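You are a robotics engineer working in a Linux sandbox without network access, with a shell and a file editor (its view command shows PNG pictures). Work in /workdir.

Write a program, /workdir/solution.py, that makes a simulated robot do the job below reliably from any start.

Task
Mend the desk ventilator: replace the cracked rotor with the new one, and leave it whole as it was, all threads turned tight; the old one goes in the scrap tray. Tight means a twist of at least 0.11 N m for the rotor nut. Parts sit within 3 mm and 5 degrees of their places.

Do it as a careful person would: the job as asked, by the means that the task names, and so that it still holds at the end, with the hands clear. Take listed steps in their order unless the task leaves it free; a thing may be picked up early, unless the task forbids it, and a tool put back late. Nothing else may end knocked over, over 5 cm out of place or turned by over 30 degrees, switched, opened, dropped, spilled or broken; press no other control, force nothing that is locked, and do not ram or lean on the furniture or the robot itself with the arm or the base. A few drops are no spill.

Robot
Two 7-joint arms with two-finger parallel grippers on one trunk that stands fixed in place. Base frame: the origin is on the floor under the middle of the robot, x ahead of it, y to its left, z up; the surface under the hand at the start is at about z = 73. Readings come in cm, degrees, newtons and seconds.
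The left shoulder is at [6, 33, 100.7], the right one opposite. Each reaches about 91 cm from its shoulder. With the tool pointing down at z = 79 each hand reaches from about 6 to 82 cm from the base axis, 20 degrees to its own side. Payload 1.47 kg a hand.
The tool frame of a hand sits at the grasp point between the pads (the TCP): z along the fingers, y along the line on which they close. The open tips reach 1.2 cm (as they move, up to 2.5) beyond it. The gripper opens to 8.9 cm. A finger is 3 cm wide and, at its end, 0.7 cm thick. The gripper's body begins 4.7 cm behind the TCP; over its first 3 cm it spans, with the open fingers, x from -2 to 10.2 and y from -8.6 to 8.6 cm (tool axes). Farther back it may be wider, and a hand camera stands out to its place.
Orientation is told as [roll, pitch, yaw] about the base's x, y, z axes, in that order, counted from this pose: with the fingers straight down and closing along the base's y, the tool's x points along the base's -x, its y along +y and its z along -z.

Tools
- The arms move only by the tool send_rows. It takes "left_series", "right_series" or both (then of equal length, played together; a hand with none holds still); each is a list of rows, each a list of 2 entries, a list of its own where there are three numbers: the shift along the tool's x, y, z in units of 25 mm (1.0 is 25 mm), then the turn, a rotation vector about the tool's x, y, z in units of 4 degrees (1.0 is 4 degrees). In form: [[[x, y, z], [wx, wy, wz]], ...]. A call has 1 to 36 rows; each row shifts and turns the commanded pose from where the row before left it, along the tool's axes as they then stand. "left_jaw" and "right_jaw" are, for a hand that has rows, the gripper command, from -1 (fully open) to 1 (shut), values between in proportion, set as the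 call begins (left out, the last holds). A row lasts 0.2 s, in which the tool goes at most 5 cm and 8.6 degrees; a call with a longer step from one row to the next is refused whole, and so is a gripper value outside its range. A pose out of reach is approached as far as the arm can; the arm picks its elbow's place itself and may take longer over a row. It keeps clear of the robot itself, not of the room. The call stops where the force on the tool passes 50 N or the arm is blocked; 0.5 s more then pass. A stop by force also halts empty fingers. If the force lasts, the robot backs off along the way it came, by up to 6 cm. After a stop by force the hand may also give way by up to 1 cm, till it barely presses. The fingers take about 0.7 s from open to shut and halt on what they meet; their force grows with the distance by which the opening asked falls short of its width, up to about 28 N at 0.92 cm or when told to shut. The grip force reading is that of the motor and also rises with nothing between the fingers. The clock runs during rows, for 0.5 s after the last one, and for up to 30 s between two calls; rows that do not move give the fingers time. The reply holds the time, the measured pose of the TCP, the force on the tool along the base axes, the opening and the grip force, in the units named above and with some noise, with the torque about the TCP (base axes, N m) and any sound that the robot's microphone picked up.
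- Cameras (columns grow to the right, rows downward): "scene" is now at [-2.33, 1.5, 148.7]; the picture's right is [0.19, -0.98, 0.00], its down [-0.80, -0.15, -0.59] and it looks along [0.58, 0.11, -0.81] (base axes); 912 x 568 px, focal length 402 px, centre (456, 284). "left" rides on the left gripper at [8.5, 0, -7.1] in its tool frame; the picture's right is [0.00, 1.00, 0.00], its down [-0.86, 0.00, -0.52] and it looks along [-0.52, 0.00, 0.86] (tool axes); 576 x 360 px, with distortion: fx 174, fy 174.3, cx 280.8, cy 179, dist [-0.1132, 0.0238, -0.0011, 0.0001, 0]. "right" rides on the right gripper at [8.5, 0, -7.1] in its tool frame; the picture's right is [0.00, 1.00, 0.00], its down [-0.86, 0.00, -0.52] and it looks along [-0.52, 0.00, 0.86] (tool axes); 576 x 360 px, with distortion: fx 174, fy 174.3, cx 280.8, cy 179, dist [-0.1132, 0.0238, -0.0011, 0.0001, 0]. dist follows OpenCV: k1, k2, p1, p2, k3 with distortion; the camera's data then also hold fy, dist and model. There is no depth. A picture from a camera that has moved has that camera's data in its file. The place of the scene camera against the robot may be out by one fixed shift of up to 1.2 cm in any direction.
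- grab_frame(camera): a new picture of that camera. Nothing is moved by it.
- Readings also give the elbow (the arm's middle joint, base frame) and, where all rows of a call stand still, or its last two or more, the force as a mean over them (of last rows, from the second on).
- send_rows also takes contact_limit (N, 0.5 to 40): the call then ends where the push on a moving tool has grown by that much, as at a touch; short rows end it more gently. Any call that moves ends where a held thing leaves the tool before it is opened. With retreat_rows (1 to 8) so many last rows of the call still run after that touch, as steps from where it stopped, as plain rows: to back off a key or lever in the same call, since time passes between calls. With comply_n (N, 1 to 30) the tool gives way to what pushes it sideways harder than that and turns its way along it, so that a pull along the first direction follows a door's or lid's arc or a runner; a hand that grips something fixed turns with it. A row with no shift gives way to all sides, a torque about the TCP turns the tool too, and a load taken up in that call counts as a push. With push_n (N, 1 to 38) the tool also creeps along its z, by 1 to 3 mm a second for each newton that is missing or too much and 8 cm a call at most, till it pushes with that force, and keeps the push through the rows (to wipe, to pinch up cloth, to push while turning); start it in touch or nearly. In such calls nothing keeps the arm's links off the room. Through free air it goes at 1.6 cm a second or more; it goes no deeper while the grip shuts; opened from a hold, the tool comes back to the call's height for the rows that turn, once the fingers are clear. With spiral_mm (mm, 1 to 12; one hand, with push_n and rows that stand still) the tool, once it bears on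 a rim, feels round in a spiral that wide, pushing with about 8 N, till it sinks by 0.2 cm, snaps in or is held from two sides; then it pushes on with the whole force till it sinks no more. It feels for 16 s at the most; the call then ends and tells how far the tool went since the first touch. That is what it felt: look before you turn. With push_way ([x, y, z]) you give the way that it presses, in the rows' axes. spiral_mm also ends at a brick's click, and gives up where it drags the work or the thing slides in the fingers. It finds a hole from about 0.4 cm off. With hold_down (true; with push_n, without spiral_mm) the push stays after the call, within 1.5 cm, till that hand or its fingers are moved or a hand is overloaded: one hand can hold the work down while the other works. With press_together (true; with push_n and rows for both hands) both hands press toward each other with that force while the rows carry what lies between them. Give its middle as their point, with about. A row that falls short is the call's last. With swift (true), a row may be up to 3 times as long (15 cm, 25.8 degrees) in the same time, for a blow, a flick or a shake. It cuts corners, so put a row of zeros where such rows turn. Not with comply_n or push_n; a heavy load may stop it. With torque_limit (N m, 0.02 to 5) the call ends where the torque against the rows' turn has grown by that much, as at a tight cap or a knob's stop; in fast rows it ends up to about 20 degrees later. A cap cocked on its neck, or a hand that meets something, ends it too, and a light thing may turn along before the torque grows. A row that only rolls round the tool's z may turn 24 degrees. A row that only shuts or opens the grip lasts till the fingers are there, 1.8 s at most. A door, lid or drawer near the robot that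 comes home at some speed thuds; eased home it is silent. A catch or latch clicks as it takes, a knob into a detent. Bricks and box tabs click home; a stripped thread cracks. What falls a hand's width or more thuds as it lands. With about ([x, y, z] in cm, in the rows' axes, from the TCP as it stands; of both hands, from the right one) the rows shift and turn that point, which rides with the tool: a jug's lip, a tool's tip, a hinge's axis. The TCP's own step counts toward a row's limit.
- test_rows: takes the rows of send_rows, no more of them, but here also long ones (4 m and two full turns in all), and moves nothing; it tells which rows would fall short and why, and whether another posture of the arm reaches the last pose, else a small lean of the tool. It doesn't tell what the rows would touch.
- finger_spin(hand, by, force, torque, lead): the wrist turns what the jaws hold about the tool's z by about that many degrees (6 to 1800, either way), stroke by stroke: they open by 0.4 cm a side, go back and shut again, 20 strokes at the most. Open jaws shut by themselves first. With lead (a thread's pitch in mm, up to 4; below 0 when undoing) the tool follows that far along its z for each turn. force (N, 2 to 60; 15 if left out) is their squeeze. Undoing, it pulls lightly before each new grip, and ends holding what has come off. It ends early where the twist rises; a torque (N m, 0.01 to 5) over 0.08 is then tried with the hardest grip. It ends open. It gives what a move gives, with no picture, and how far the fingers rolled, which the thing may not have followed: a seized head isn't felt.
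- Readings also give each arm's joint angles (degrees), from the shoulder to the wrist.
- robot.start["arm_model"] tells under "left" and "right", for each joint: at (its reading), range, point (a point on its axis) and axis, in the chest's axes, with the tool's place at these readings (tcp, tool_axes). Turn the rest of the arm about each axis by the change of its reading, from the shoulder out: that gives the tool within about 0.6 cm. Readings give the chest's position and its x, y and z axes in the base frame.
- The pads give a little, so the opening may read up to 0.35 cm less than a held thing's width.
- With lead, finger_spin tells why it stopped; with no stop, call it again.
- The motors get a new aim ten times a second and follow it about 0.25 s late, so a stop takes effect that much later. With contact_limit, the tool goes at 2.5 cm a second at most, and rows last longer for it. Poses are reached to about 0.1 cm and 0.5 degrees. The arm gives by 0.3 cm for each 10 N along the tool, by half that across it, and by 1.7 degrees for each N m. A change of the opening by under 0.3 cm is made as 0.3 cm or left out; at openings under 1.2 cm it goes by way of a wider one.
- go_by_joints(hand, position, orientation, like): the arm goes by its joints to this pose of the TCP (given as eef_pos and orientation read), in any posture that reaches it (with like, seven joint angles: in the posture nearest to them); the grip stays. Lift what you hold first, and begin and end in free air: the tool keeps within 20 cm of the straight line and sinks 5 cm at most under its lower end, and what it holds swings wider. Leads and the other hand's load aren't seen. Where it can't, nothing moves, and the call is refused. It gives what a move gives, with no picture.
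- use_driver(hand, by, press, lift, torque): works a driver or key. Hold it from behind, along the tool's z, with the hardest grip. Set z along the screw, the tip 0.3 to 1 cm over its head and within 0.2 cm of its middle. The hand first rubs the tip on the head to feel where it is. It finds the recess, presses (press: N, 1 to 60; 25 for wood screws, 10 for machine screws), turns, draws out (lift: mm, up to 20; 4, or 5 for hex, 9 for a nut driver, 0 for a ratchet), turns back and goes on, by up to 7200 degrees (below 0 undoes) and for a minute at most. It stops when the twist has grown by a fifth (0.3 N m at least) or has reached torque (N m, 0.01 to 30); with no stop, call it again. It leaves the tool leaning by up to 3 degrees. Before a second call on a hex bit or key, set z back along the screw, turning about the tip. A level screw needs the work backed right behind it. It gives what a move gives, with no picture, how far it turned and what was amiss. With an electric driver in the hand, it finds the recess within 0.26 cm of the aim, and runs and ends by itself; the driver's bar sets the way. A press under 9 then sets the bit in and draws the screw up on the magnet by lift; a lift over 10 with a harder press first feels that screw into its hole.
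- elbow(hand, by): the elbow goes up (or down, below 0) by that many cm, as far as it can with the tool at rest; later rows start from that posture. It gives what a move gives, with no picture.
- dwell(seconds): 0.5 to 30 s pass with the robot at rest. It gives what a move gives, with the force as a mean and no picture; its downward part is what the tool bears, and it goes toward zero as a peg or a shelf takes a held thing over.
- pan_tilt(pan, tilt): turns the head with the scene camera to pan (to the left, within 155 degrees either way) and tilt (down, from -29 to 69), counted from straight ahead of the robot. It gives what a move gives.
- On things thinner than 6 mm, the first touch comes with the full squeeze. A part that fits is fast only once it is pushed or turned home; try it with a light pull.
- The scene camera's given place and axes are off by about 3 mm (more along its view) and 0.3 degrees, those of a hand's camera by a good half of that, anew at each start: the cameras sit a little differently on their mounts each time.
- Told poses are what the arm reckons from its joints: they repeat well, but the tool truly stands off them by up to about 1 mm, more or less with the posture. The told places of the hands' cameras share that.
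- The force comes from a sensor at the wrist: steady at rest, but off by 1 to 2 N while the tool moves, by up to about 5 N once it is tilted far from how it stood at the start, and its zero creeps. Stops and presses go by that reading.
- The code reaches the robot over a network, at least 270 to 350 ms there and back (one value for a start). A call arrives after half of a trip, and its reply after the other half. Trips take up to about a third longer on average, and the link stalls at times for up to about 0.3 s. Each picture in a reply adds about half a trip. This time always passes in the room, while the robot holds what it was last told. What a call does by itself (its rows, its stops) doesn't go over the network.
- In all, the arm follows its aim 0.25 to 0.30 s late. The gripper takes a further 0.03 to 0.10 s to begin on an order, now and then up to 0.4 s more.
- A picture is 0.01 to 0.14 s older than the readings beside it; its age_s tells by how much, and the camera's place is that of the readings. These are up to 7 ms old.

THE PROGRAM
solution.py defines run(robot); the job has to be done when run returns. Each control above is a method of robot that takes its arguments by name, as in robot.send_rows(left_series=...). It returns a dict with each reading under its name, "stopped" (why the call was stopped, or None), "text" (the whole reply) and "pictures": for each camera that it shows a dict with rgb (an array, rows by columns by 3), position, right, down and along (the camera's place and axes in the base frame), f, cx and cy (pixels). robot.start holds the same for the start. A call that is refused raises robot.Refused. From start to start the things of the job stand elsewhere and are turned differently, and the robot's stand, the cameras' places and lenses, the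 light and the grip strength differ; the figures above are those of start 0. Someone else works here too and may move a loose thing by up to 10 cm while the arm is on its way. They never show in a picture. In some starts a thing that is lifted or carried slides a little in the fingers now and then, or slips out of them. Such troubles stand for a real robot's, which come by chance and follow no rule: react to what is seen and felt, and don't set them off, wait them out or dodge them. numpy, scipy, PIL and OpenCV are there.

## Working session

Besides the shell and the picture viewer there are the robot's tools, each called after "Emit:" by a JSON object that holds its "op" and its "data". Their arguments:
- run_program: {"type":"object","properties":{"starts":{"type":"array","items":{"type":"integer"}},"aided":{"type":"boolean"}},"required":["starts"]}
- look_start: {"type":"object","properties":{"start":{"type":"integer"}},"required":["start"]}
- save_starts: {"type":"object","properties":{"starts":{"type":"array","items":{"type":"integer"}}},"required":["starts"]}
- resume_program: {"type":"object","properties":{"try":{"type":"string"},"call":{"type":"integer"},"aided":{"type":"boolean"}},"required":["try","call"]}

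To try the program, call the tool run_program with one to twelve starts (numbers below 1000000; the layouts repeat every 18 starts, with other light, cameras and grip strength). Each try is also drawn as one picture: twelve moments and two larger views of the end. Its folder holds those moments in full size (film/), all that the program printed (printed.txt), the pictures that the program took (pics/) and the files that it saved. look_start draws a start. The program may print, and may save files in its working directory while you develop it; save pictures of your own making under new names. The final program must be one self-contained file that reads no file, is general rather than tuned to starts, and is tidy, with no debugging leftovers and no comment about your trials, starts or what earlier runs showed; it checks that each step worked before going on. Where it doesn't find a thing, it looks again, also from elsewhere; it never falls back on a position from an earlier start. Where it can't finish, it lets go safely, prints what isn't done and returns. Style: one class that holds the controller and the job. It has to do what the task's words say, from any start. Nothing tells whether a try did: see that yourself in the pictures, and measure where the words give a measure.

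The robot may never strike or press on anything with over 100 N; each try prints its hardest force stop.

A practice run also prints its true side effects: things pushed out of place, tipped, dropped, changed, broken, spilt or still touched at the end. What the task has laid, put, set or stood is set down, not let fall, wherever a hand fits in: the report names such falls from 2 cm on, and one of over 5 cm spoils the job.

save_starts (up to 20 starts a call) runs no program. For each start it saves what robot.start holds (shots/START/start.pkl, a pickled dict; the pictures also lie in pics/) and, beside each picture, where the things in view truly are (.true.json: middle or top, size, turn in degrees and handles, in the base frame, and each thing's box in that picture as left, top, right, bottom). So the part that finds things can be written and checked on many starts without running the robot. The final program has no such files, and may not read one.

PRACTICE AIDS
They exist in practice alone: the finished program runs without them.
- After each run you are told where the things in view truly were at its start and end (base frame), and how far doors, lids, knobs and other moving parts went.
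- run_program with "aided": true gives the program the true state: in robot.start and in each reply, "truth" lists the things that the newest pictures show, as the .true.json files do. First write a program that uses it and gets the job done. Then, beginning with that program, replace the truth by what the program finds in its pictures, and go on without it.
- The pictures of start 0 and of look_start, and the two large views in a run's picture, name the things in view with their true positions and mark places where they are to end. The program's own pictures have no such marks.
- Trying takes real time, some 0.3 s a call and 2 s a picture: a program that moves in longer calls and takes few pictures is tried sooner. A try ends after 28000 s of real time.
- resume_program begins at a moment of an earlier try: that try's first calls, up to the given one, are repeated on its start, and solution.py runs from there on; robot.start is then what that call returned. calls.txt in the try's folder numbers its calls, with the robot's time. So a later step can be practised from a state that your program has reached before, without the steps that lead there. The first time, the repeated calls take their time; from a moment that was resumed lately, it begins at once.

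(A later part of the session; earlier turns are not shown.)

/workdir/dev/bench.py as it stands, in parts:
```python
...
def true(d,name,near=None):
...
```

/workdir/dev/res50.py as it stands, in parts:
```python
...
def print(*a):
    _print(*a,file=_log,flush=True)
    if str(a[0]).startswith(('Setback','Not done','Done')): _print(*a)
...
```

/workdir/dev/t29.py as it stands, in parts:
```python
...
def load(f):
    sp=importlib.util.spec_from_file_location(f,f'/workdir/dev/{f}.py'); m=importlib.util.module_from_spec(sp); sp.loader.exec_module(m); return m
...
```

Emit:
{"op": "run_program", "data": {"starts": [74,75,76,77,78,79,80,81,82,83,84,85]}}

```text
start 74: the program ran to its end; ended at 1224 s after 413 calls; force stops 0; side effects: none; picture: runs/075_start74/film.png
truly, at the start (base frame, cm): new rotor middle [48.3, 21.4, 74.4], turned 82.0 degrees; front guard middle [59.0, -2.0, 87.9], turned -90.0 degrees; rotor nut middle [59.0, -2.0, 86.0], turned -90.0 degrees; guard clip middle [59.0, 8.8, 87.2], turned -90.0 degrees; guard clip middle [59.0, -12.8, 87.2], turned -90.0 degrees; cracked rotor middle [59.0, -2.6, 83.6], turned -90.0 degrees; scrap top [71.6, 23.5, 73.4], turned -79.0 degrees; herring can middle [53.7, -26.3, 77.8], turned -56.0 degrees; tomato paste can middle [53.7, -34.6, 77.8], turned -73.0 degrees; tomato paste can middle [62.0, -26.3, 77.8], turned -100.0 degrees; desk ventilator middle [59.0, -2.0, 80.1], turned -90.0 degrees; tomato paste can middle [62.0, -34.6, 77.8], turned -88.0 degrees; card tray middle [62.0, -30.5, 74.7], turned -90.0 degrees; herring can middle [70.3, -26.3, 77.8], turned -140.0 degrees; herring can middle [70.3, -34.6, 77.8], turned -139.0 degrees; divider middle [64.0,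 -42.7, 78.2], turned -90.0 degrees
truly, at the end (base frame, cm): new rotor middle [58.9, -1.2, 83.6], turned 81.0 degrees; front guard middle [58.8, -1.7, 87.9], turned -121.0 degrees; rotor nut middle [58.8, -1.7, 86.0], turned -110.0 degrees; guard clip middle [59.1, 9.1, 87.2], turned -90.0 degrees; guard clip middle [58.6, -12.5, 87.2], turned -89.0 degrees; cracked rotor middle [71.9, 23.0, 74.8], turned -65.0 degrees; scrap top [71.6, 23.5, 73.4], turned -79.0 degrees; tomato paste can middle [53.7, -34.6, 77.8], turned -73.0 degrees; herring can middle [53.7, -26.3, 77.8], turned -56.0 degrees; tomato paste can middle [62.0, -34.6, 77.8], turned -88.0 degrees; divider middle [64.0, -42.7, 78.2], turned -90.0 degrees; divider middle [64.0, -45.5, 78.2], turned -90.0 degrees; divider middle [64.0, -48.3, 78.2], turned -90.0 degrees; tomato paste can middle [62.0, -26.3, 77.8], turned -100.0 degrees; divider block middle [64.0, -45.5, 74.2], turned 0.0 degrees; card tray middle [62.0, -30.5, 74.7], turned -90.0 degrees
Setback in 'screw the nut on tight': the nut is not in the fingers
Setback in 'fit the guard': the guard is not in the fingers
Done.

start 75: the program ran to its end; ended at 1083 s after 334 calls; force stops 0; side effects: none; picture: runs/075_start75/film.png
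truly, at the start (base frame, cm): new rotor middle [52.4, 27.3, 74.4], turned 64.0 degrees; front guard middle [59.0, -2.0, 87.9], turned -90.0 degrees; rotor nut middle [59.0, -2.0, 86.0], turned -90.0 degrees; guard clip middle [59.0, 8.8, 87.2], turned -90.0 degrees; guard clip middle [59.0, -12.8, 87.2], turned -90.0 degrees; cracked rotor middle [59.0, -2.6, 83.6], turned -90.0 degrees; scrap top [79.3, 20.8, 73.4], turned -90.0 degrees; herring can middle [53.7, -26.3, 77.8], turned -56.0 degrees; desk ventilator middle [59.0, -2.0, 80.1], turned -90.0 degrees
truly, at the end (base frame, cm): new rotor middle [58.6, -1.4, 83.6], turned 124.0 degrees; front guard middle [59.0, -1.9, 87.9], turned -90.0 degrees; rotor nut middle [59.0, -1.9, 86.1], turned -85.0 degrees; guard clip middle [59.0, 8.9, 87.2], turned -90.0 degrees; guard clip middle [59.1, -12.7, 87.2], turned -90.0 degrees; cracked rotor middle [79.5, 20.1, 74.8], turned -65.0 degrees; scrap top [79.3, 20.8, 73.4], turned -90.0 degrees; tomato paste can middle [53.7, -34.6, 77.8], turned -73.0 degrees; herring can middle [53.7, -26.3, 77.8], turned -56.0 degrees; tomato paste can middle [62.0, -34.6, 77.8], turned -88.0 degrees; divider middle [64.0, -42.7, 78.2], turned -90.0 degrees; divider middle [64.0, -45.5, 78.2], turned -90.0 degrees; divider middle [64.0, -48.3, 78.2], turned -90.0 degrees; tomato paste can middle [62.0, -26.3, 77.8], turned -100.0 degrees; divider block middle [64.0, -45.5, 74.2], turned 0.0 degrees; card tray middle [62.0, -30.5, 74.7], turned -90.0 degrees
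Done.

start 76: the program ran to its end; ended at 1243 s after 395 calls; force stops 0; side effects: none; picture: runs/075_start76/film.png
truly, at the start (base frame, cm): new rotor middle [49.2, 34.8, 74.4], turned -109.0 degrees; front guard middle [59.0, 3.0, 87.9], turned -90.0 degrees; rotor nut middle [59.0, 3.0, 86.0], turned -90.0 degrees; guard clip middle [59.0, 13.8, 87.2], turned -90.0 degrees; guard clip middle [59.0, -7.8, 87.2], turned -90.0 degrees; cracked rotor middle [59.0, 2.4, 83.6], turned -90.0 degrees; scrap top [75.0, 29.5, 73.4], turned -77.0 degrees; herring can middle [53.7, -21.3, 77.8], turned -56.0 degrees; desk ventilator middle [59.0, 3.0, 80.1], turned -90.0 degrees; tomato paste can middle [62.0, -21.3, 77.8], turned -100.0 degrees; tomato paste can middle [53.7, -29.6, 77.8], turned -73.0 degrees; herring can middle [70.3, -21.3, 77.8], turned -140.0 degrees; tomato paste can middle [62.0, -29.6, 77.8], turned -88.0 degrees
truly, at the end (base frame, cm): new rotor middle [59.1, 2.7, 83.6], turned -50.0 degrees; front guard middle [58.6, 3.2, 87.9], turned -89.0 degrees; rotor nut middle [58.7, 3.2, 86.0], turned -120.0 degrees; guard clip middle [59.0, 14.0, 87.2], turned -60.0 degrees; guard clip middle [58.4, -7.6, 87.2], turned -90.0 degrees; cracked rotor middle [75.4, 28.9, 74.8], turned -62.0 degrees; scrap top [75.0, 29.5, 73.4], turned -77.0 degrees; tomato paste can middle [53.7, -29.6, 77.8], turned -73.0 degrees; divider middle [64.0, -43.3, 78.2], turned -90.0 degrees; divider middle [64.0, -40.5, 78.2], turned -90.0 degrees; divider middle [64.0, -37.7, 78.2], turned -90.0 degrees; tomato paste can middle [62.0, -29.6, 77.8], turned -88.0 degrees; herring can middle [53.7, -21.3, 77.8], turned -56.0 degrees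; desk ventilator middle [58.7, 3.2, 80.1], turned -92.0 degrees; divider block middle [64.0, -40.5, 74.2], turned 0.0 degrees; tomato paste can middle [62.0, -21.3, 77.8], turned -100.0 degrees
Setback in 'screw the nut on tight': the nut is not in the fingers
Done.

start 77: the program ran to its end; ended at 1104 s after 342 calls; force stops 0; side effects: none; picture: runs/075_start77/film.png
truly, at the start (base frame, cm): new rotor middle [45.0, 24.8, 74.4], turned 135.0 degrees; front guard middle [59.0, -2.0, 87.9], turned -90.0 degrees; rotor nut middle [59.0, -2.0, 86.0], turned -90.0 degrees; guard clip middle [59.0, 8.8, 87.2], turned -90.0 degrees; guard clip middle [59.0, -12.8, 87.2], turned -90.0 degrees; cracked rotor middle [59.0, -2.6, 83.6], turned -90.0 degrees; scrap top [70.4, 24.4, 73.4], turned -96.0 degrees; herring can middle [53.7, -26.4, 77.8], turned -56.0 degrees; desk ventilator middle [59.0, -2.0, 80.1], turned -90.0 degrees; tomato paste can middle [62.0, -26.3, 77.8], turned -100.0 degrees; tomato paste can middle [53.7, -34.7, 77.8], turned -73.0 degrees
truly, at the end (base frame, cm): new rotor middle [58.3, -1.7, 83.6], turned 163.0 degrees; front guard middle [58.8, -1.8, 87.9], turned -90.0 degrees; rotor nut middle [59.0, -1.9, 86.1], turned -16.0 degrees; guard clip middle [59.2, 8.9, 87.2], turned -91.0 degrees; guard clip middle [58.7, -12.7, 87.2], turned -89.0 degrees; cracked rotor middle [70.7, 23.9, 74.8], turned -63.0 degrees; scrap top [70.4, 24.4, 73.4], turned -96.0 degrees; tomato paste can middle [53.7, -34.7, 77.8], turned -73.0 degrees; herring can middle [53.7, -26.4, 77.8], turned -56.0 degrees; tomato paste can middle [62.0, -34.7, 77.8], turned -88.0 degrees; divider middle [64.0, -42.7, 78.2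], turned -90.0 degrees; divider middle [64.0, -45.5, 78.2], turned -90.0 degrees; divider middle [64.0, -48.3, 78.2], turned -90.0 degrees; tomato paste can middle [62.0, -26.3, 77.8], turned -100.0 degrees; divider block middle [64.0, -45.5, 74.2], turned 0.0 degrees; card tray middle [62.0, -30.5, 74.7], turned -90.0 degrees
Done.

start 78: the program ran to its end; ended at 1129 s after 347 calls; force stops 0; side effects: none; picture: runs/075_start78/film.png
truly, at the start (base frame, cm): new rotor middle [42.9, 29.5, 74.4], turned 46.0 degrees; front guard middle [64.0, 3.0, 87.9], turned -90.0 degrees; rotor nut middle [64.0, 3.0, 86.0], turned -90.0 degrees; guard clip middle [64.0, 13.8, 87.2], turned -90.0 degrees; guard clip middle [64.0, -7.8, 87.2], turned -90.0 degrees; cracked rotor middle [64.0, 2.4, 83.6], turned -90.0 degrees; scrap top [75.8, 31.8, 73.4], turned -89.0 degrees; herring can middle [58.7, -21.3, 77.8], turned -56.0 degrees; tomato paste can middle [58.7, -29.6, 77.8], turned -73.0 degrees; desk ventilator middle [64.0, 3.0, 80.1], turned -90.0 degrees; tomato paste can middle [67.0, -21.3, 77.8], turned -100.0 degrees
truly, at the end (base frame, cm): new rotor middle [64.0, 3.7, 83.6], turned 90.0 degrees; front guard middle [63.9, 3.1, 87.9], turned -88.0 degrees; rotor nut middle [64.0, 3.1, 86.0], turned -75.0 degrees; guard clip middle [64.0, 13.9, 87.2], turned -89.0 degrees; guard clip middle [63.9, -7.7, 87.2], turned -90.0 degrees; cracked rotor middle [76.1, 31.1, 74.8], turned -63.0 degrees; scrap top [75.8, 31.8, 73.4], turned -89.0 degrees; tomato paste can middle [58.7, -29.6, 77.8], turned -73.0 degrees; herring can middle [58.7, -21.3, 77.8], turned -56.0 degrees; divider middle [69.0, -43.3, 78.2], turned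 -90.0 degrees; divider middle [69.0, -40.5, 78.2], turned -90.0 degrees; tomato paste can middle [67.0, -29.6, 77.8], turned -88.0 degrees; divider middle [69.0, -37.7, 78.2], turned -90.0 degrees; desk ventilator middle [64.0, 3.1, 80.1], turned -90.0 degrees; divider block middle [69.0, -40.5, 74.2], turned 0.0 degrees; tomato paste can middle [67.0, -21.3, 77.8], turned -100.0 degrees
Done.

start 79: the program ran to its end; ended at 1161 s after 375 calls; force stops 0; side effects: none; picture: runs/075_start79/film.png
truly, at the start (base frame, cm): new rotor middle [41.8, 26.5, 74.4], turned 166.0 degrees; front guard middle [64.0, 8.0, 87.9], turned -90.0 degrees; rotor nut middle [64.0, 8.0, 86.0], turned -90.0 degrees; guard clip middle [64.0, 18.8, 87.2], turned -90.0 degrees; guard clip middle [64.0, -2.8, 87.2], turned -90.0 degrees; cracked rotor middle [64.0, 7.4, 83.6], turned -90.0 degrees; scrap top [79.7, 33.5, 73.4], turned -100.0 degrees; herring can middle [58.7, -16.3, 77.8], turned -56.0 degrees; tomato paste can middle [58.7, -24.6, 77.8], turned -73.0 degrees; tomato paste can middle [67.0, -16.3, 77.8], turned -100.0 degrees; desk ventilator middle [64.0, 8.0, 80.1], turned -90.0 degrees; tomato paste can middle [67.0, -24.6, 77.8], turned -88.0 degrees
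truly, at the end (base frame, cm): new rotor middle [63.3, 7.9, 83.6], turned -168.0 degrees; front guard middle [63.9, 8.1, 87.9], turned -60.0 degrees; rotor nut middle [63.9, 8.1, 86.0], turned -67.0 degrees; guard clip middle [63.9, 18.9, 87.2], turned -61.0 degrees; guard clip middle [64.0, -2.7, 87.2], turned -89.0 degrees; cracked rotor middle [80.2, 32.9, 74.8], turned -66.0 degrees; scrap top [79.7, 33.5, 73.4], turned -100.0 degrees; tomato paste can middle [58.7, -24.6, 77.8], turned -73.0 degrees; desk ventilator middle [63.9, 8.1, 80.1], turned -90.0 degrees; divider middle [69.0, -38.3, 78.2], turned -90.0 degrees; divider middle [69.0, -35.5, 78.2], turned -90.0 degrees; divider middle [69.0, -32.7, 78.2], turned -90.0 degrees; tomato paste can middle [67.0, -24.6, 77.8], turned -88.0 degrees; divider block middle [69.0, -35.5, 74.2], turned 0.0 degrees; herring can middle [58.7, -16.3, 77.8], turned -56.0 degrees; tomato paste can middle [67.0, -16.3, 77.8], turned -100.0 degrees
Setback in 'fit the new rotor': the new rotor is not in the fingers
Setback in 'fit the guard': the guard is not in the fingers
Done.

start 80: the program ran to its end; ended at 1154 s after 366 calls; force stops 0; side effects: none; picture: runs/075_start80/film.png
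truly, at the start (base frame, cm): new rotor middle [40.2, 23.8, 74.4], turned 19.0 degrees; front guard middle [59.0, -2.0, 87.9], turned -90.0 degrees; rotor nut middle [59.0, -2.0, 86.0], turned -90.0 degrees; guard clip middle [59.0, 8.8, 87.2], turned -90.0 degrees; guard clip middle [59.0, -12.8, 87.2], turned -90.0 degrees; cracked rotor middle [59.0, -2.6, 83.6], turned -90.0 degrees; scrap top [68.9, 28.1, 73.4], turned -97.0 degrees; desk ventilator middle [59.0, -2.0, 80.1], turned -90.0 degrees; herring can middle [53.7, -26.4, 77.8], turned -56.0 degrees; tomato paste can middle [62.0, -26.3, 77.8], turned -100.0 degrees; tomato paste can middle [53.7, -34.7, 77.8], turned -73.0 degrees
truly, at the end (base frame, cm): new rotor middle [59.6, -1.8, 83.6], turned 18.0 degrees; front guard middle [58.9, -2.0, 87.9], turned -90.0 degrees; rotor nut middle [58.9, -2.0, 86.1], turned -116.0 degrees; guard clip middle [58.9, 8.8, 87.2], turned -90.0 degrees; guard clip middle [59.0, -12.8, 87.2], turned -89.0 degrees; cracked rotor middle [69.6, 27.6, 74.8], turned -60.0 degrees; scrap top [68.9, 28.1, 73.4], turned -97.0 degrees; tomato paste can middle [53.7, -34.7, 77.8], turned -73.0 degrees; herring can middle [53.7, -26.4, 77.8], turned -56.0 degrees; tomato paste can middle [62.0, -34.7, 77.8], turned -88.0 degrees; divider middle [64.0, -42.7, 78.2], turned -90.0 degrees; divider middle [64.0, -45.5, 78.2], turned -90.0 degrees; divider middle [64.0, -48.3, 78.2], turned -90.0 degrees; tomato paste can middle [62.0, -26.3, 77.8], turned -100.0 degrees; divider block middle [64.0, -45.5, 74.2], turned 0.0 degrees; card tray middle [62.0, -30.5, 74.7], turned -90.0 degrees
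Done.

start 81: the program ran to its end; ended at 1090 s after 340 calls; force stops 0; side effects: none; picture: runs/075_start81/film.png
truly, at the start (base frame, cm): new rotor middle [56.9, 29.4, 74.4], turned -8.0 degrees; front guard middle [59.0, -2.0, 87.9], turned -90.0 degrees; rotor nut middle [59.0, -2.0, 86.0], turned -90.0 degrees; guard clip middle [59.0, 8.8, 87.2], turned -90.0 degrees; guard clip middle [59.0, -12.8, 87.2], turned -90.0 degrees; cracked rotor middle [59.0, -2.6, 83.6], turned -90.0 degrees; scrap top [78.1, 23.6, 73.4], turned -88.0 degrees; desk ventilator middle [59.0, -2.0, 80.1], turned -90.0 degrees; herring can middle [53.7, -26.4, 77.8], turned -56.0 degrees; tomato paste can middle [53.7, -34.7, 77.8], turned -73.0 degrees; tomato paste can middle [62.0, -26.3, 77.8], turned -100.0 degrees
truly, at the end (base frame, cm): new rotor middle [59.4, -1.5, 83.6], turned 52.0 degrees; front guard middle [59.0, -2.0, 87.9], turned -90.0 degrees; rotor nut middle [59.0, -2.0, 86.1], turned -83.0 degrees; guard clip middle [59.0, 8.8, 87.2], turned -90.0 degrees; guard clip middle [59.0, -12.8, 87.2], turned -90.0 degrees; cracked rotor middle [78.3, 23.1, 74.8], turned -63.0 degrees; scrap top [78.1, 23.6, 73.4], turned -88.0 degrees; tomato paste can middle [53.7, -34.7, 77.8], turned -73.0 degrees; herring can middle [53.7, -26.4, 77.8], turned -56.0 degrees; tomato paste can middle [62.0, -34.7, 77.8], turned -88.0 degrees; divider middle [64.0, -42.7, 78.2], turned -90.0 degrees; divider middle [64.0, -45.5, 78.2], turned -90.0 degrees; divider middle [64.0, -48.3, 78.2], turned -90.0 degrees; tomato paste can middle [62.0, -26.3, 77.8], turned -100.0 degrees; divider block middle [64.0, -45.5, 74.2], turned 0.0 degrees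; card tray middle [62.0, -30.5, 74.7], turned -90.0 degrees
Done.

start 82: the program ran to its end; ended at 1202 s after 384 calls; force stops 0; side effects: none; picture: runs/075_start82/film.png
truly, at the start (base frame, cm): new rotor middle [43.1, 22.6, 74.4], turned -81.0 degrees; front guard middle [59.0, -2.0, 87.9], turned -90.0 degrees; rotor nut middle [59.0, -2.0, 86.0], turned -90.0 degrees; guard clip middle [59.0, 8.8, 87.2], turned -90.0 degrees; guard clip middle [59.0, -12.8, 87.2], turned -90.0 degrees; cracked rotor middle [59.0, -2.6, 83.6], turned -90.0 degrees; scrap top [73.5, 25.2, 73.4], turned -104.0 degrees; herring can middle [53.7, -26.3, 77.8], turned -56.0 degrees; tomato paste can middle [53.7, -34.6, 77.8], turned -73.0 degrees; tomato paste can middle [62.0, -26.3, 77.8], turned -100.0 degrees; desk ventilator middle [59.0, -2.0, 80.1], turned -90.0 degrees; tomato paste can middle [62.0, -34.6, 77.8], turned -88.0 degrees; card tray middle [62.0, -30.5, 74.7], turned -90.0 degrees; herring can middle [70.3, -26.3, 77.8], turned -140.0 degrees; herring can middle [70.3, -34.6, 77.8], turned -139.0 degrees; divider middle [64.0, -42.7, 78.2], turned -90.0 degrees
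truly, at the end (base frame, cm): new rotor middle [59.5, -2.5, 83.6], turned -52.0 degrees; front guard middle [59.0, -2.0, 87.9], turned -90.0 degrees; rotor nut middle [59.0, -2.0, 86.0], turned -105.0 degrees; guard clip middle [59.0, 8.8, 87.2], turned 166.0 degrees; guard clip middle [59.1, -12.8, 87.2], turned -90.0 degrees; cracked rotor middle [73.9, 24.7, 74.8], turned -62.0 degrees; scrap top [73.5, 25.2, 73.4], turned -104.0 degrees; tomato paste can middle [53.7, -34.6, 77.8], turned -73.0 degrees; herring can middle [53.7, -26.3, 77.8], turned -56.0 degrees; tomato paste can middle [62.0, -34.6, 77.8], turned -88.0 degrees; divider middle [64.0, -42.7, 78.2], turned -90.0 degrees; divider middle [64.0, -45.5, 78.2], turned -90.0 degrees; divider middle [64.0, -48.3, 78.2], turned -90.0 degrees; tomato paste can middle [62.0, -26.3, 77.8], turned -100.0 degrees; divider block middle [64.0, -45.5, 74.2], turned 0.0 degrees; card tray middle [62.0, -30.5, 74.7], turned -90.0 degrees
Setback in 'take the left clip off': the left clip is not in the fingers
Done.

start 83: the program ran to its end; ended at 1104 s after 348 calls; force stops 0; side effects: none; picture: runs/075_start83/film.png
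truly, at the start (base frame, cm): new rotor middle [48.0, 29.6, 74.4], turned 60.0 degrees; front guard middle [59.0, -2.0, 87.9], turned -90.0 degrees; rotor nut middle [59.0, -2.0, 86.0], turned -90.0 degrees; guard clip middle [59.0, 8.8, 87.2], turned -90.0 degrees; guard clip middle [59.0, -12.8, 87.2], turned -90.0 degrees; cracked rotor middle [59.0, -2.6, 83.6], turned -90.0 degrees; scrap top [74.7, 25.0, 73.4], turned -105.0 degrees; herring can middle [53.7, -26.3, 77.8], turned -56.0 degrees; desk ventilator middle [59.0, -2.0, 80.1], turned -90.0 degrees; tomato paste can middle [53.7, -34.6, 77.8], turned -73.0 degrees; tomato paste can middle [62.0, -26.3, 77.8], turned -100.0 degrees
truly, at the end (base frame, cm): new rotor middle [58.7, -1.4, 83.6], turned 120.0 degrees; front guard middle [59.0, -1.9, 87.9], turned -91.0 degrees; rotor nut middle [59.0, -1.9, 86.0], turned -92.0 degrees; guard clip middle [59.1, 8.9, 87.2], turned -90.0 degrees; guard clip middle [58.9, -12.7, 87.2], turned -90.0 degrees; cracked rotor middle [75.0, 24.5, 74.8], turned -63.0 degrees; scrap top [74.7, 25.0, 73.4], turned -105.0 degrees; tomato paste can middle [53.7, -34.6, 77.8], turned -73.0 degrees; herring can middle [53.7, -26.3, 77.8], turned -56.0 degrees; tomato paste can middle [62.0, -34.6, 77.8], turned -88.0 degrees; divider middle [64.0, -42.7, 78.2], turned -90.0 degrees; divider middle [64.0, -45.5, 78.2], turned -90.0 degrees; divider middle [64.0, -48.3, 78.2], turned -90.0 degrees; tomato paste can middle [62.0, -26.3, 77.8], turned -100.0 degrees; divider block middle [64.0, -45.5, 74.2], turned 0.0 degrees; card tray middle [62.0, -30.5, 74.7], turned -90.0 degrees
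Done.

start 84: the program ran to its end; ended at 1152 s after 370 calls; force stops 0; side effects: none; picture: runs/075_start84/film.png
truly, at the start (base frame, cm): new rotor middle [42.3, 27.2, 74.4], turned 111.0 degrees; front guard middle [59.0, -2.0, 87.9], turned -90.0 degrees; rotor nut middle [59.0, -2.0, 86.0], turned -90.0 degrees; guard clip middle [59.0, 8.8, 87.2], turned -90.0 degrees; guard clip middle [59.0, -12.8, 87.2], turned -90.0 degrees; cracked rotor middle [59.0, -2.6, 83.6], turned -90.0 degrees; scrap top [80.4, 21.9, 73.4], turned -92.0 degrees; herring can middle [53.7, -26.3, 77.8], turned -56.0 degrees; desk ventilator middle [59.0, -2.0, 80.1], turned -90.0 degrees; tomato paste can middle [53.7, -34.6, 77.8], turned -73.0 degrees; tomato paste can middle [62.0, -26.3, 77.8], turned -100.0 degrees
truly, at the end (base frame, cm): new rotor middle [58.1, -1.6, 83.6], turned 168.0 degrees; front guard middle [58.6, -1.7, 87.9], turned -120.0 degrees; rotor nut middle [58.7, -1.8, 86.0], turned -75.0 degrees; guard clip middle [58.9, 9.0, 87.2], turned -90.0 degrees; guard clip middle [58.5, -12.6, 87.2], turned -90.0 degrees; cracked rotor middle [80.4, 21.2, 74.8], turned -64.0 degrees; scrap top [80.4, 21.9, 73.4], turned -92.0 degrees; tomato paste can middle [53.7, -34.6, 77.8], turned -73.0 degrees; herring can middle [53.7, -26.3, 77.8], turned -56.0 degrees; tomato paste can middle [62.0, -34.6, 77.8], turned -88.0 degrees; divider middle [64.0, -42.7, 78.2], turned -90.0 degrees; divider middle [64.0, -45.5, 78.2], turned -90.0 degrees; divider middle [64.0, -48.3, 78.2], turned -90.0 degrees; tomato paste can middle [62.0, -26.3, 77.8], turned -100.0 degrees; divider block middle [64.0, -45.5, 74.2], turned 0.0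 degrees; card tray middle [62.0, -30.5, 74.7], turned -90.0 degrees
Setback in 'fit the guard': the guard is not in the fingers
Done.

start 85: the program ran to its end; ended at 1081 s after 342 calls; force stops 0; side effects: none; picture: runs/075_start85/film.png
truly, at the start (base frame, cm): new rotor middle [57.9, 25.9, 74.4], turned -1.0 degrees; front guard middle [59.0, 3.0, 87.9], turned -90.0 degrees; rotor nut middle [59.0, 3.0, 86.0], turned -90.0 degrees; guard clip middle [59.0, 13.8, 87.2], turned -90.0 degrees; guard clip middle [59.0, -7.8, 87.2], turned -90.0 degrees; cracked rotor middle [59.0, 2.4, 83.6], turned -90.0 degrees; scrap top [76.5, 28.3, 73.4], turned -87.0 degrees; herring can middle [53.7, -21.3, 77.8], turned -56.0 degrees; desk ventilator middle [59.0, 3.0, 80.1], turned -90.0 degrees; tomato paste can middle [53.7, -29.6, 77.8], turned -73.0 degrees; tomato paste can middle [62.0, -21.3, 77.8], turned -100.0 degrees; tomato paste can middle [62.0, -29.6, 77.8], turned -88.0 degrees
truly, at the end (base frame, cm): new rotor middle [59.6, 3.1, 83.6], turned -1.0 degrees; front guard middle [58.9, 3.1, 87.9], turned -90.0 degrees; rotor nut middle [58.9, 3.1, 86.0], turned -88.0 degrees; guard clip middle [58.9, 13.9, 87.2], turned -90.0 degrees; guard clip middle [58.9, -7.7, 87.2], turned -89.0 degrees; cracked rotor middle [77.2, 27.9, 74.8], turned -64.0 degrees; scrap top [76.5, 28.3, 73.4], turned -87.0 degrees; tomato paste can middle [53.7, -29.6, 77.8], turned -73.0 degrees; divider middle [64.0, -43.3, 78.2], turned -90.0 degrees; divider middle [64.0, -40.5, 78.2], turned -90.0 degrees; divider middle [64.0, -37.7, 78.2], turned -90.0 degrees; tomato paste can middle [62.0, -29.6, 77.8], turned -88.0 degrees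; herring can middle [53.7, -21.3, 77.8], turned -56.0 degrees; desk ventilator middle [58.9, 3.1, 80.1], turned -90.0 degrees; divider block middle [64.0, -40.5, 74.2], turned 0.0 degrees; tomato paste can middle [62.0, -21.3, 77.8], turned -100.0 degrees
Done.
```

View /workdir/runs/075_start74/film.png

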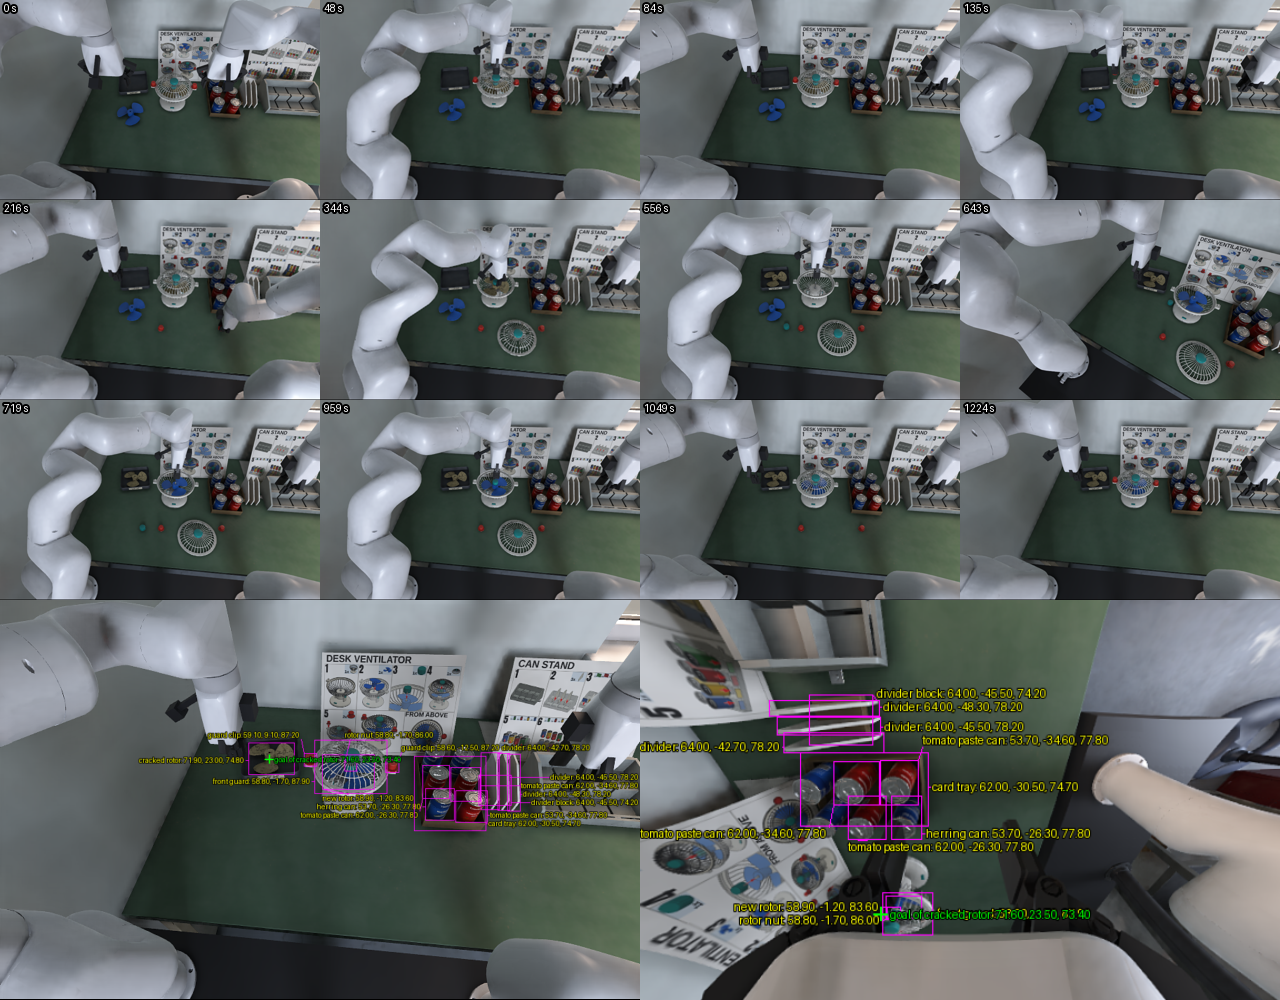

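```bash
cd /workdir; for s in 74 75 76 77 78 79 80 81 82 83 84 85; do echo "$s spirals: $(grep -c spiral runs/075_start$s/calls.txt)"; done; sed -n 1,6p runs/075_start80/calls.txt | cut -c1-200; grep -n "spiral" runs/075_start*/calls.txt | cut -c1-220
```

```text
74 spirals: 0
75 spirals: 0
76 spirals: 0
77 spirals: 0
78 spirals: 0
79 spirals: 0
80 spirals: 0
81 spirals: 0
82 spirals: 0
83 spirals: 0
84 spirals: 0
85 spirals: 0
1 6.2 s go_by_joints
2 11.5 s go_by_joints
3 12.9 s pan_tilt
4 13.3 s grab_frame
5 17.0 s send_rows
6 18.5 s send_rows
```

```bash
cd /workdir; ls runs/075_start74/pics | grep png | tr '\n' ' ' | cut -c1-2500; cat dev/mq.py; python3 -c "
import json;d=json.load(open('shots/0/pics/000_scene.true.json')) if False else None" ; ls shots | head -3; ls shots/*/ | head; f=$(ls shots/*/pics/*scene*.true.json shots/*/*scene*.true.json 2>/dev/null | head -1); python3 -c "
import json,sys
for t in json.load(open('$f')): print(t)" | cut -c1-300 | head -20
```

```text
000_left.png 000_right.png 000_scene.png 006_scene.png 011_left.png 018_left.png 020_left.png 027_left.png 035_right.png 041_right.png 043_right.png 046_scene.png 050_left.png 062_left.png 076_scene.png 089_left.png 101_right.png 115_scene.png 129_left.png 131_left.png 138_scene.png 150_left.png 164_scene.png 177_left.png 178_scene.png 182_left.png 199_left.png 206_left.png 207_scene.png 209_left.png 212_left.png 226_left.png 227_left.png 228_scene.png 230_left.png 233_left.png 249_left.png 250_scene.png 253_scene.png 255_left.png 257_scene.png 276_scene.png 280_left.png 283_left.png 287_left.png 288_scene.png 290_left.png 293_left.png 316_left.png 339_left.png 340_scene.png 342_left.png 345_left.png 356_left.png 357_scene.png 359_left.png 362_left.png 375_left.png 377_left.png 379_left.png 382_scene.png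 384_left.png 387_left.png 417_left.png 421_left.png 423_scene.png 426_right.png 429_right.png 457_right.png 
import sys,cv2,numpy as np
# mq.py cols width run name... -> /tmp/a.png  (from the run's pics folder)
cols,W,r=int(sys.argv[1]),int(sys.argv[2]),sys.argv[3]; ims=[]
for n in sys.argv[4:]:
    im=cv2.resize(cv2.imread(f'/workdir/runs/{r}/pics/{n}.png'),(W,W*5//8),interpolation=cv2.INTER_CUBIC); cv2.putText(im,n,(2,12),0,0.45,(0,255,255),1); ims.append(im)
ims+=[ims[0]*0]*(-len(ims)%cols)
cv2.imwrite('/tmp/a.png',np.vstack([np.hstack(ims[i:i+cols]) for i in range(0,len(ims),cols)]))
0
1
10
shots/0/:
pics
start.pkl

shots/1/:
pics
start.pkl

shots/10/:
pics
time_s
things
```

```bash
cd /workdir; python3 - <<'E'
import cv2,numpy as np
ims=[]
for n in ('131_left','379_left','020_left','377_left'):
    im=cv2.imread(f'runs/075_start74/pics/{n}.png')[20:260,140:430]
    ims.append(cv2.resize(im,None,fx=2.4,fy=2.4,interpolation=cv2.INTER_CUBIC))
cv2.imwrite('/tmp/a.png',np.vstack([np.hstack(ims[:2]),np.hstack(ims[2:])]))
import json,glob
for t in json.load(open(glob.glob('shots/0/pics/*scene*.true.json')[0]))['things']: print(str(t)[:260])
E
```

```text
{'name': 'new rotor', 'centre': [38.2, 9.9, 74.4], 'size': [13.9, 14.5, 2.8], 'yaw': 17.0, 'tilt': 0, 'foot_top_z': [73.0, 75.8], 'box': [422, 307, 492, 366]}
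{'name': 'front guard', 'centre': [59.0, -2.0, 87.9], 'size': [19.2, 19.2, 4.9], 'yaw': -90.0, 'tilt': 0, 'foot_top_z': [85.5, 90.4], 'box': [485, 199, 577, 267]}
{'name': 'rotor nut', 'centre': [59.0, -2.0, 86.0], 'size': [3.0, 3.0, 2.0], 'yaw': -90.0, 'tilt': 0, 'foot_top_z': [85.0, 87.0], 'box': [523, 227, 538, 239]}
{'name': 'guard clip', 'centre': [59.0, 8.8, 87.2], 'size': [3.3, 3.3, 2.1], 'yaw': -90.0, 'tilt': 0, 'foot_top_z': [86.1, 88.2], 'box': [472, 213, 488, 229]}
{'name': 'guard clip', 'centre': [59.0, -12.8, 87.2], 'size': [3.3, 3.3, 2.1], 'yaw': -90.0, 'tilt': 0, 'foot_top_z': [86.1, 88.2], 'box': [575, 228, 591, 244]}
{'name': 'cracked rotor', 'centre': [59.0, -2.6, 83.6], 'size': [13.9, 14.5, 2.8], 'yaw': -90.0, 'tilt': 0, 'foot_top_z': [82.2, 85.0], 'box': [498, 216, 564, 262]}
{'name': 'scrap', 'top': [71.0, 25.2, 73.4], 'size': [17.4, 17.4], 'yaw': -70.0}
{'name': 'herring can', 'centre': [53.7, -26.3, 77.8], 'size': [5.3, 5.3, 8.8], 'yaw': -56.0, 'tilt': 0, 'foot_top_z': [73.4, 82.2], 'box': [618, 270, 658, 311]}
{'name': 'desk ventilator', 'centre': [59.0, -2.0, 80.1], 'size': [24.0, 20.2, 14.3], 'yaw': -90.0, 'tilt': 0, 'foot_top_z': [73.0, 87.3], 'box': [474, 198, 588, 296]}
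```

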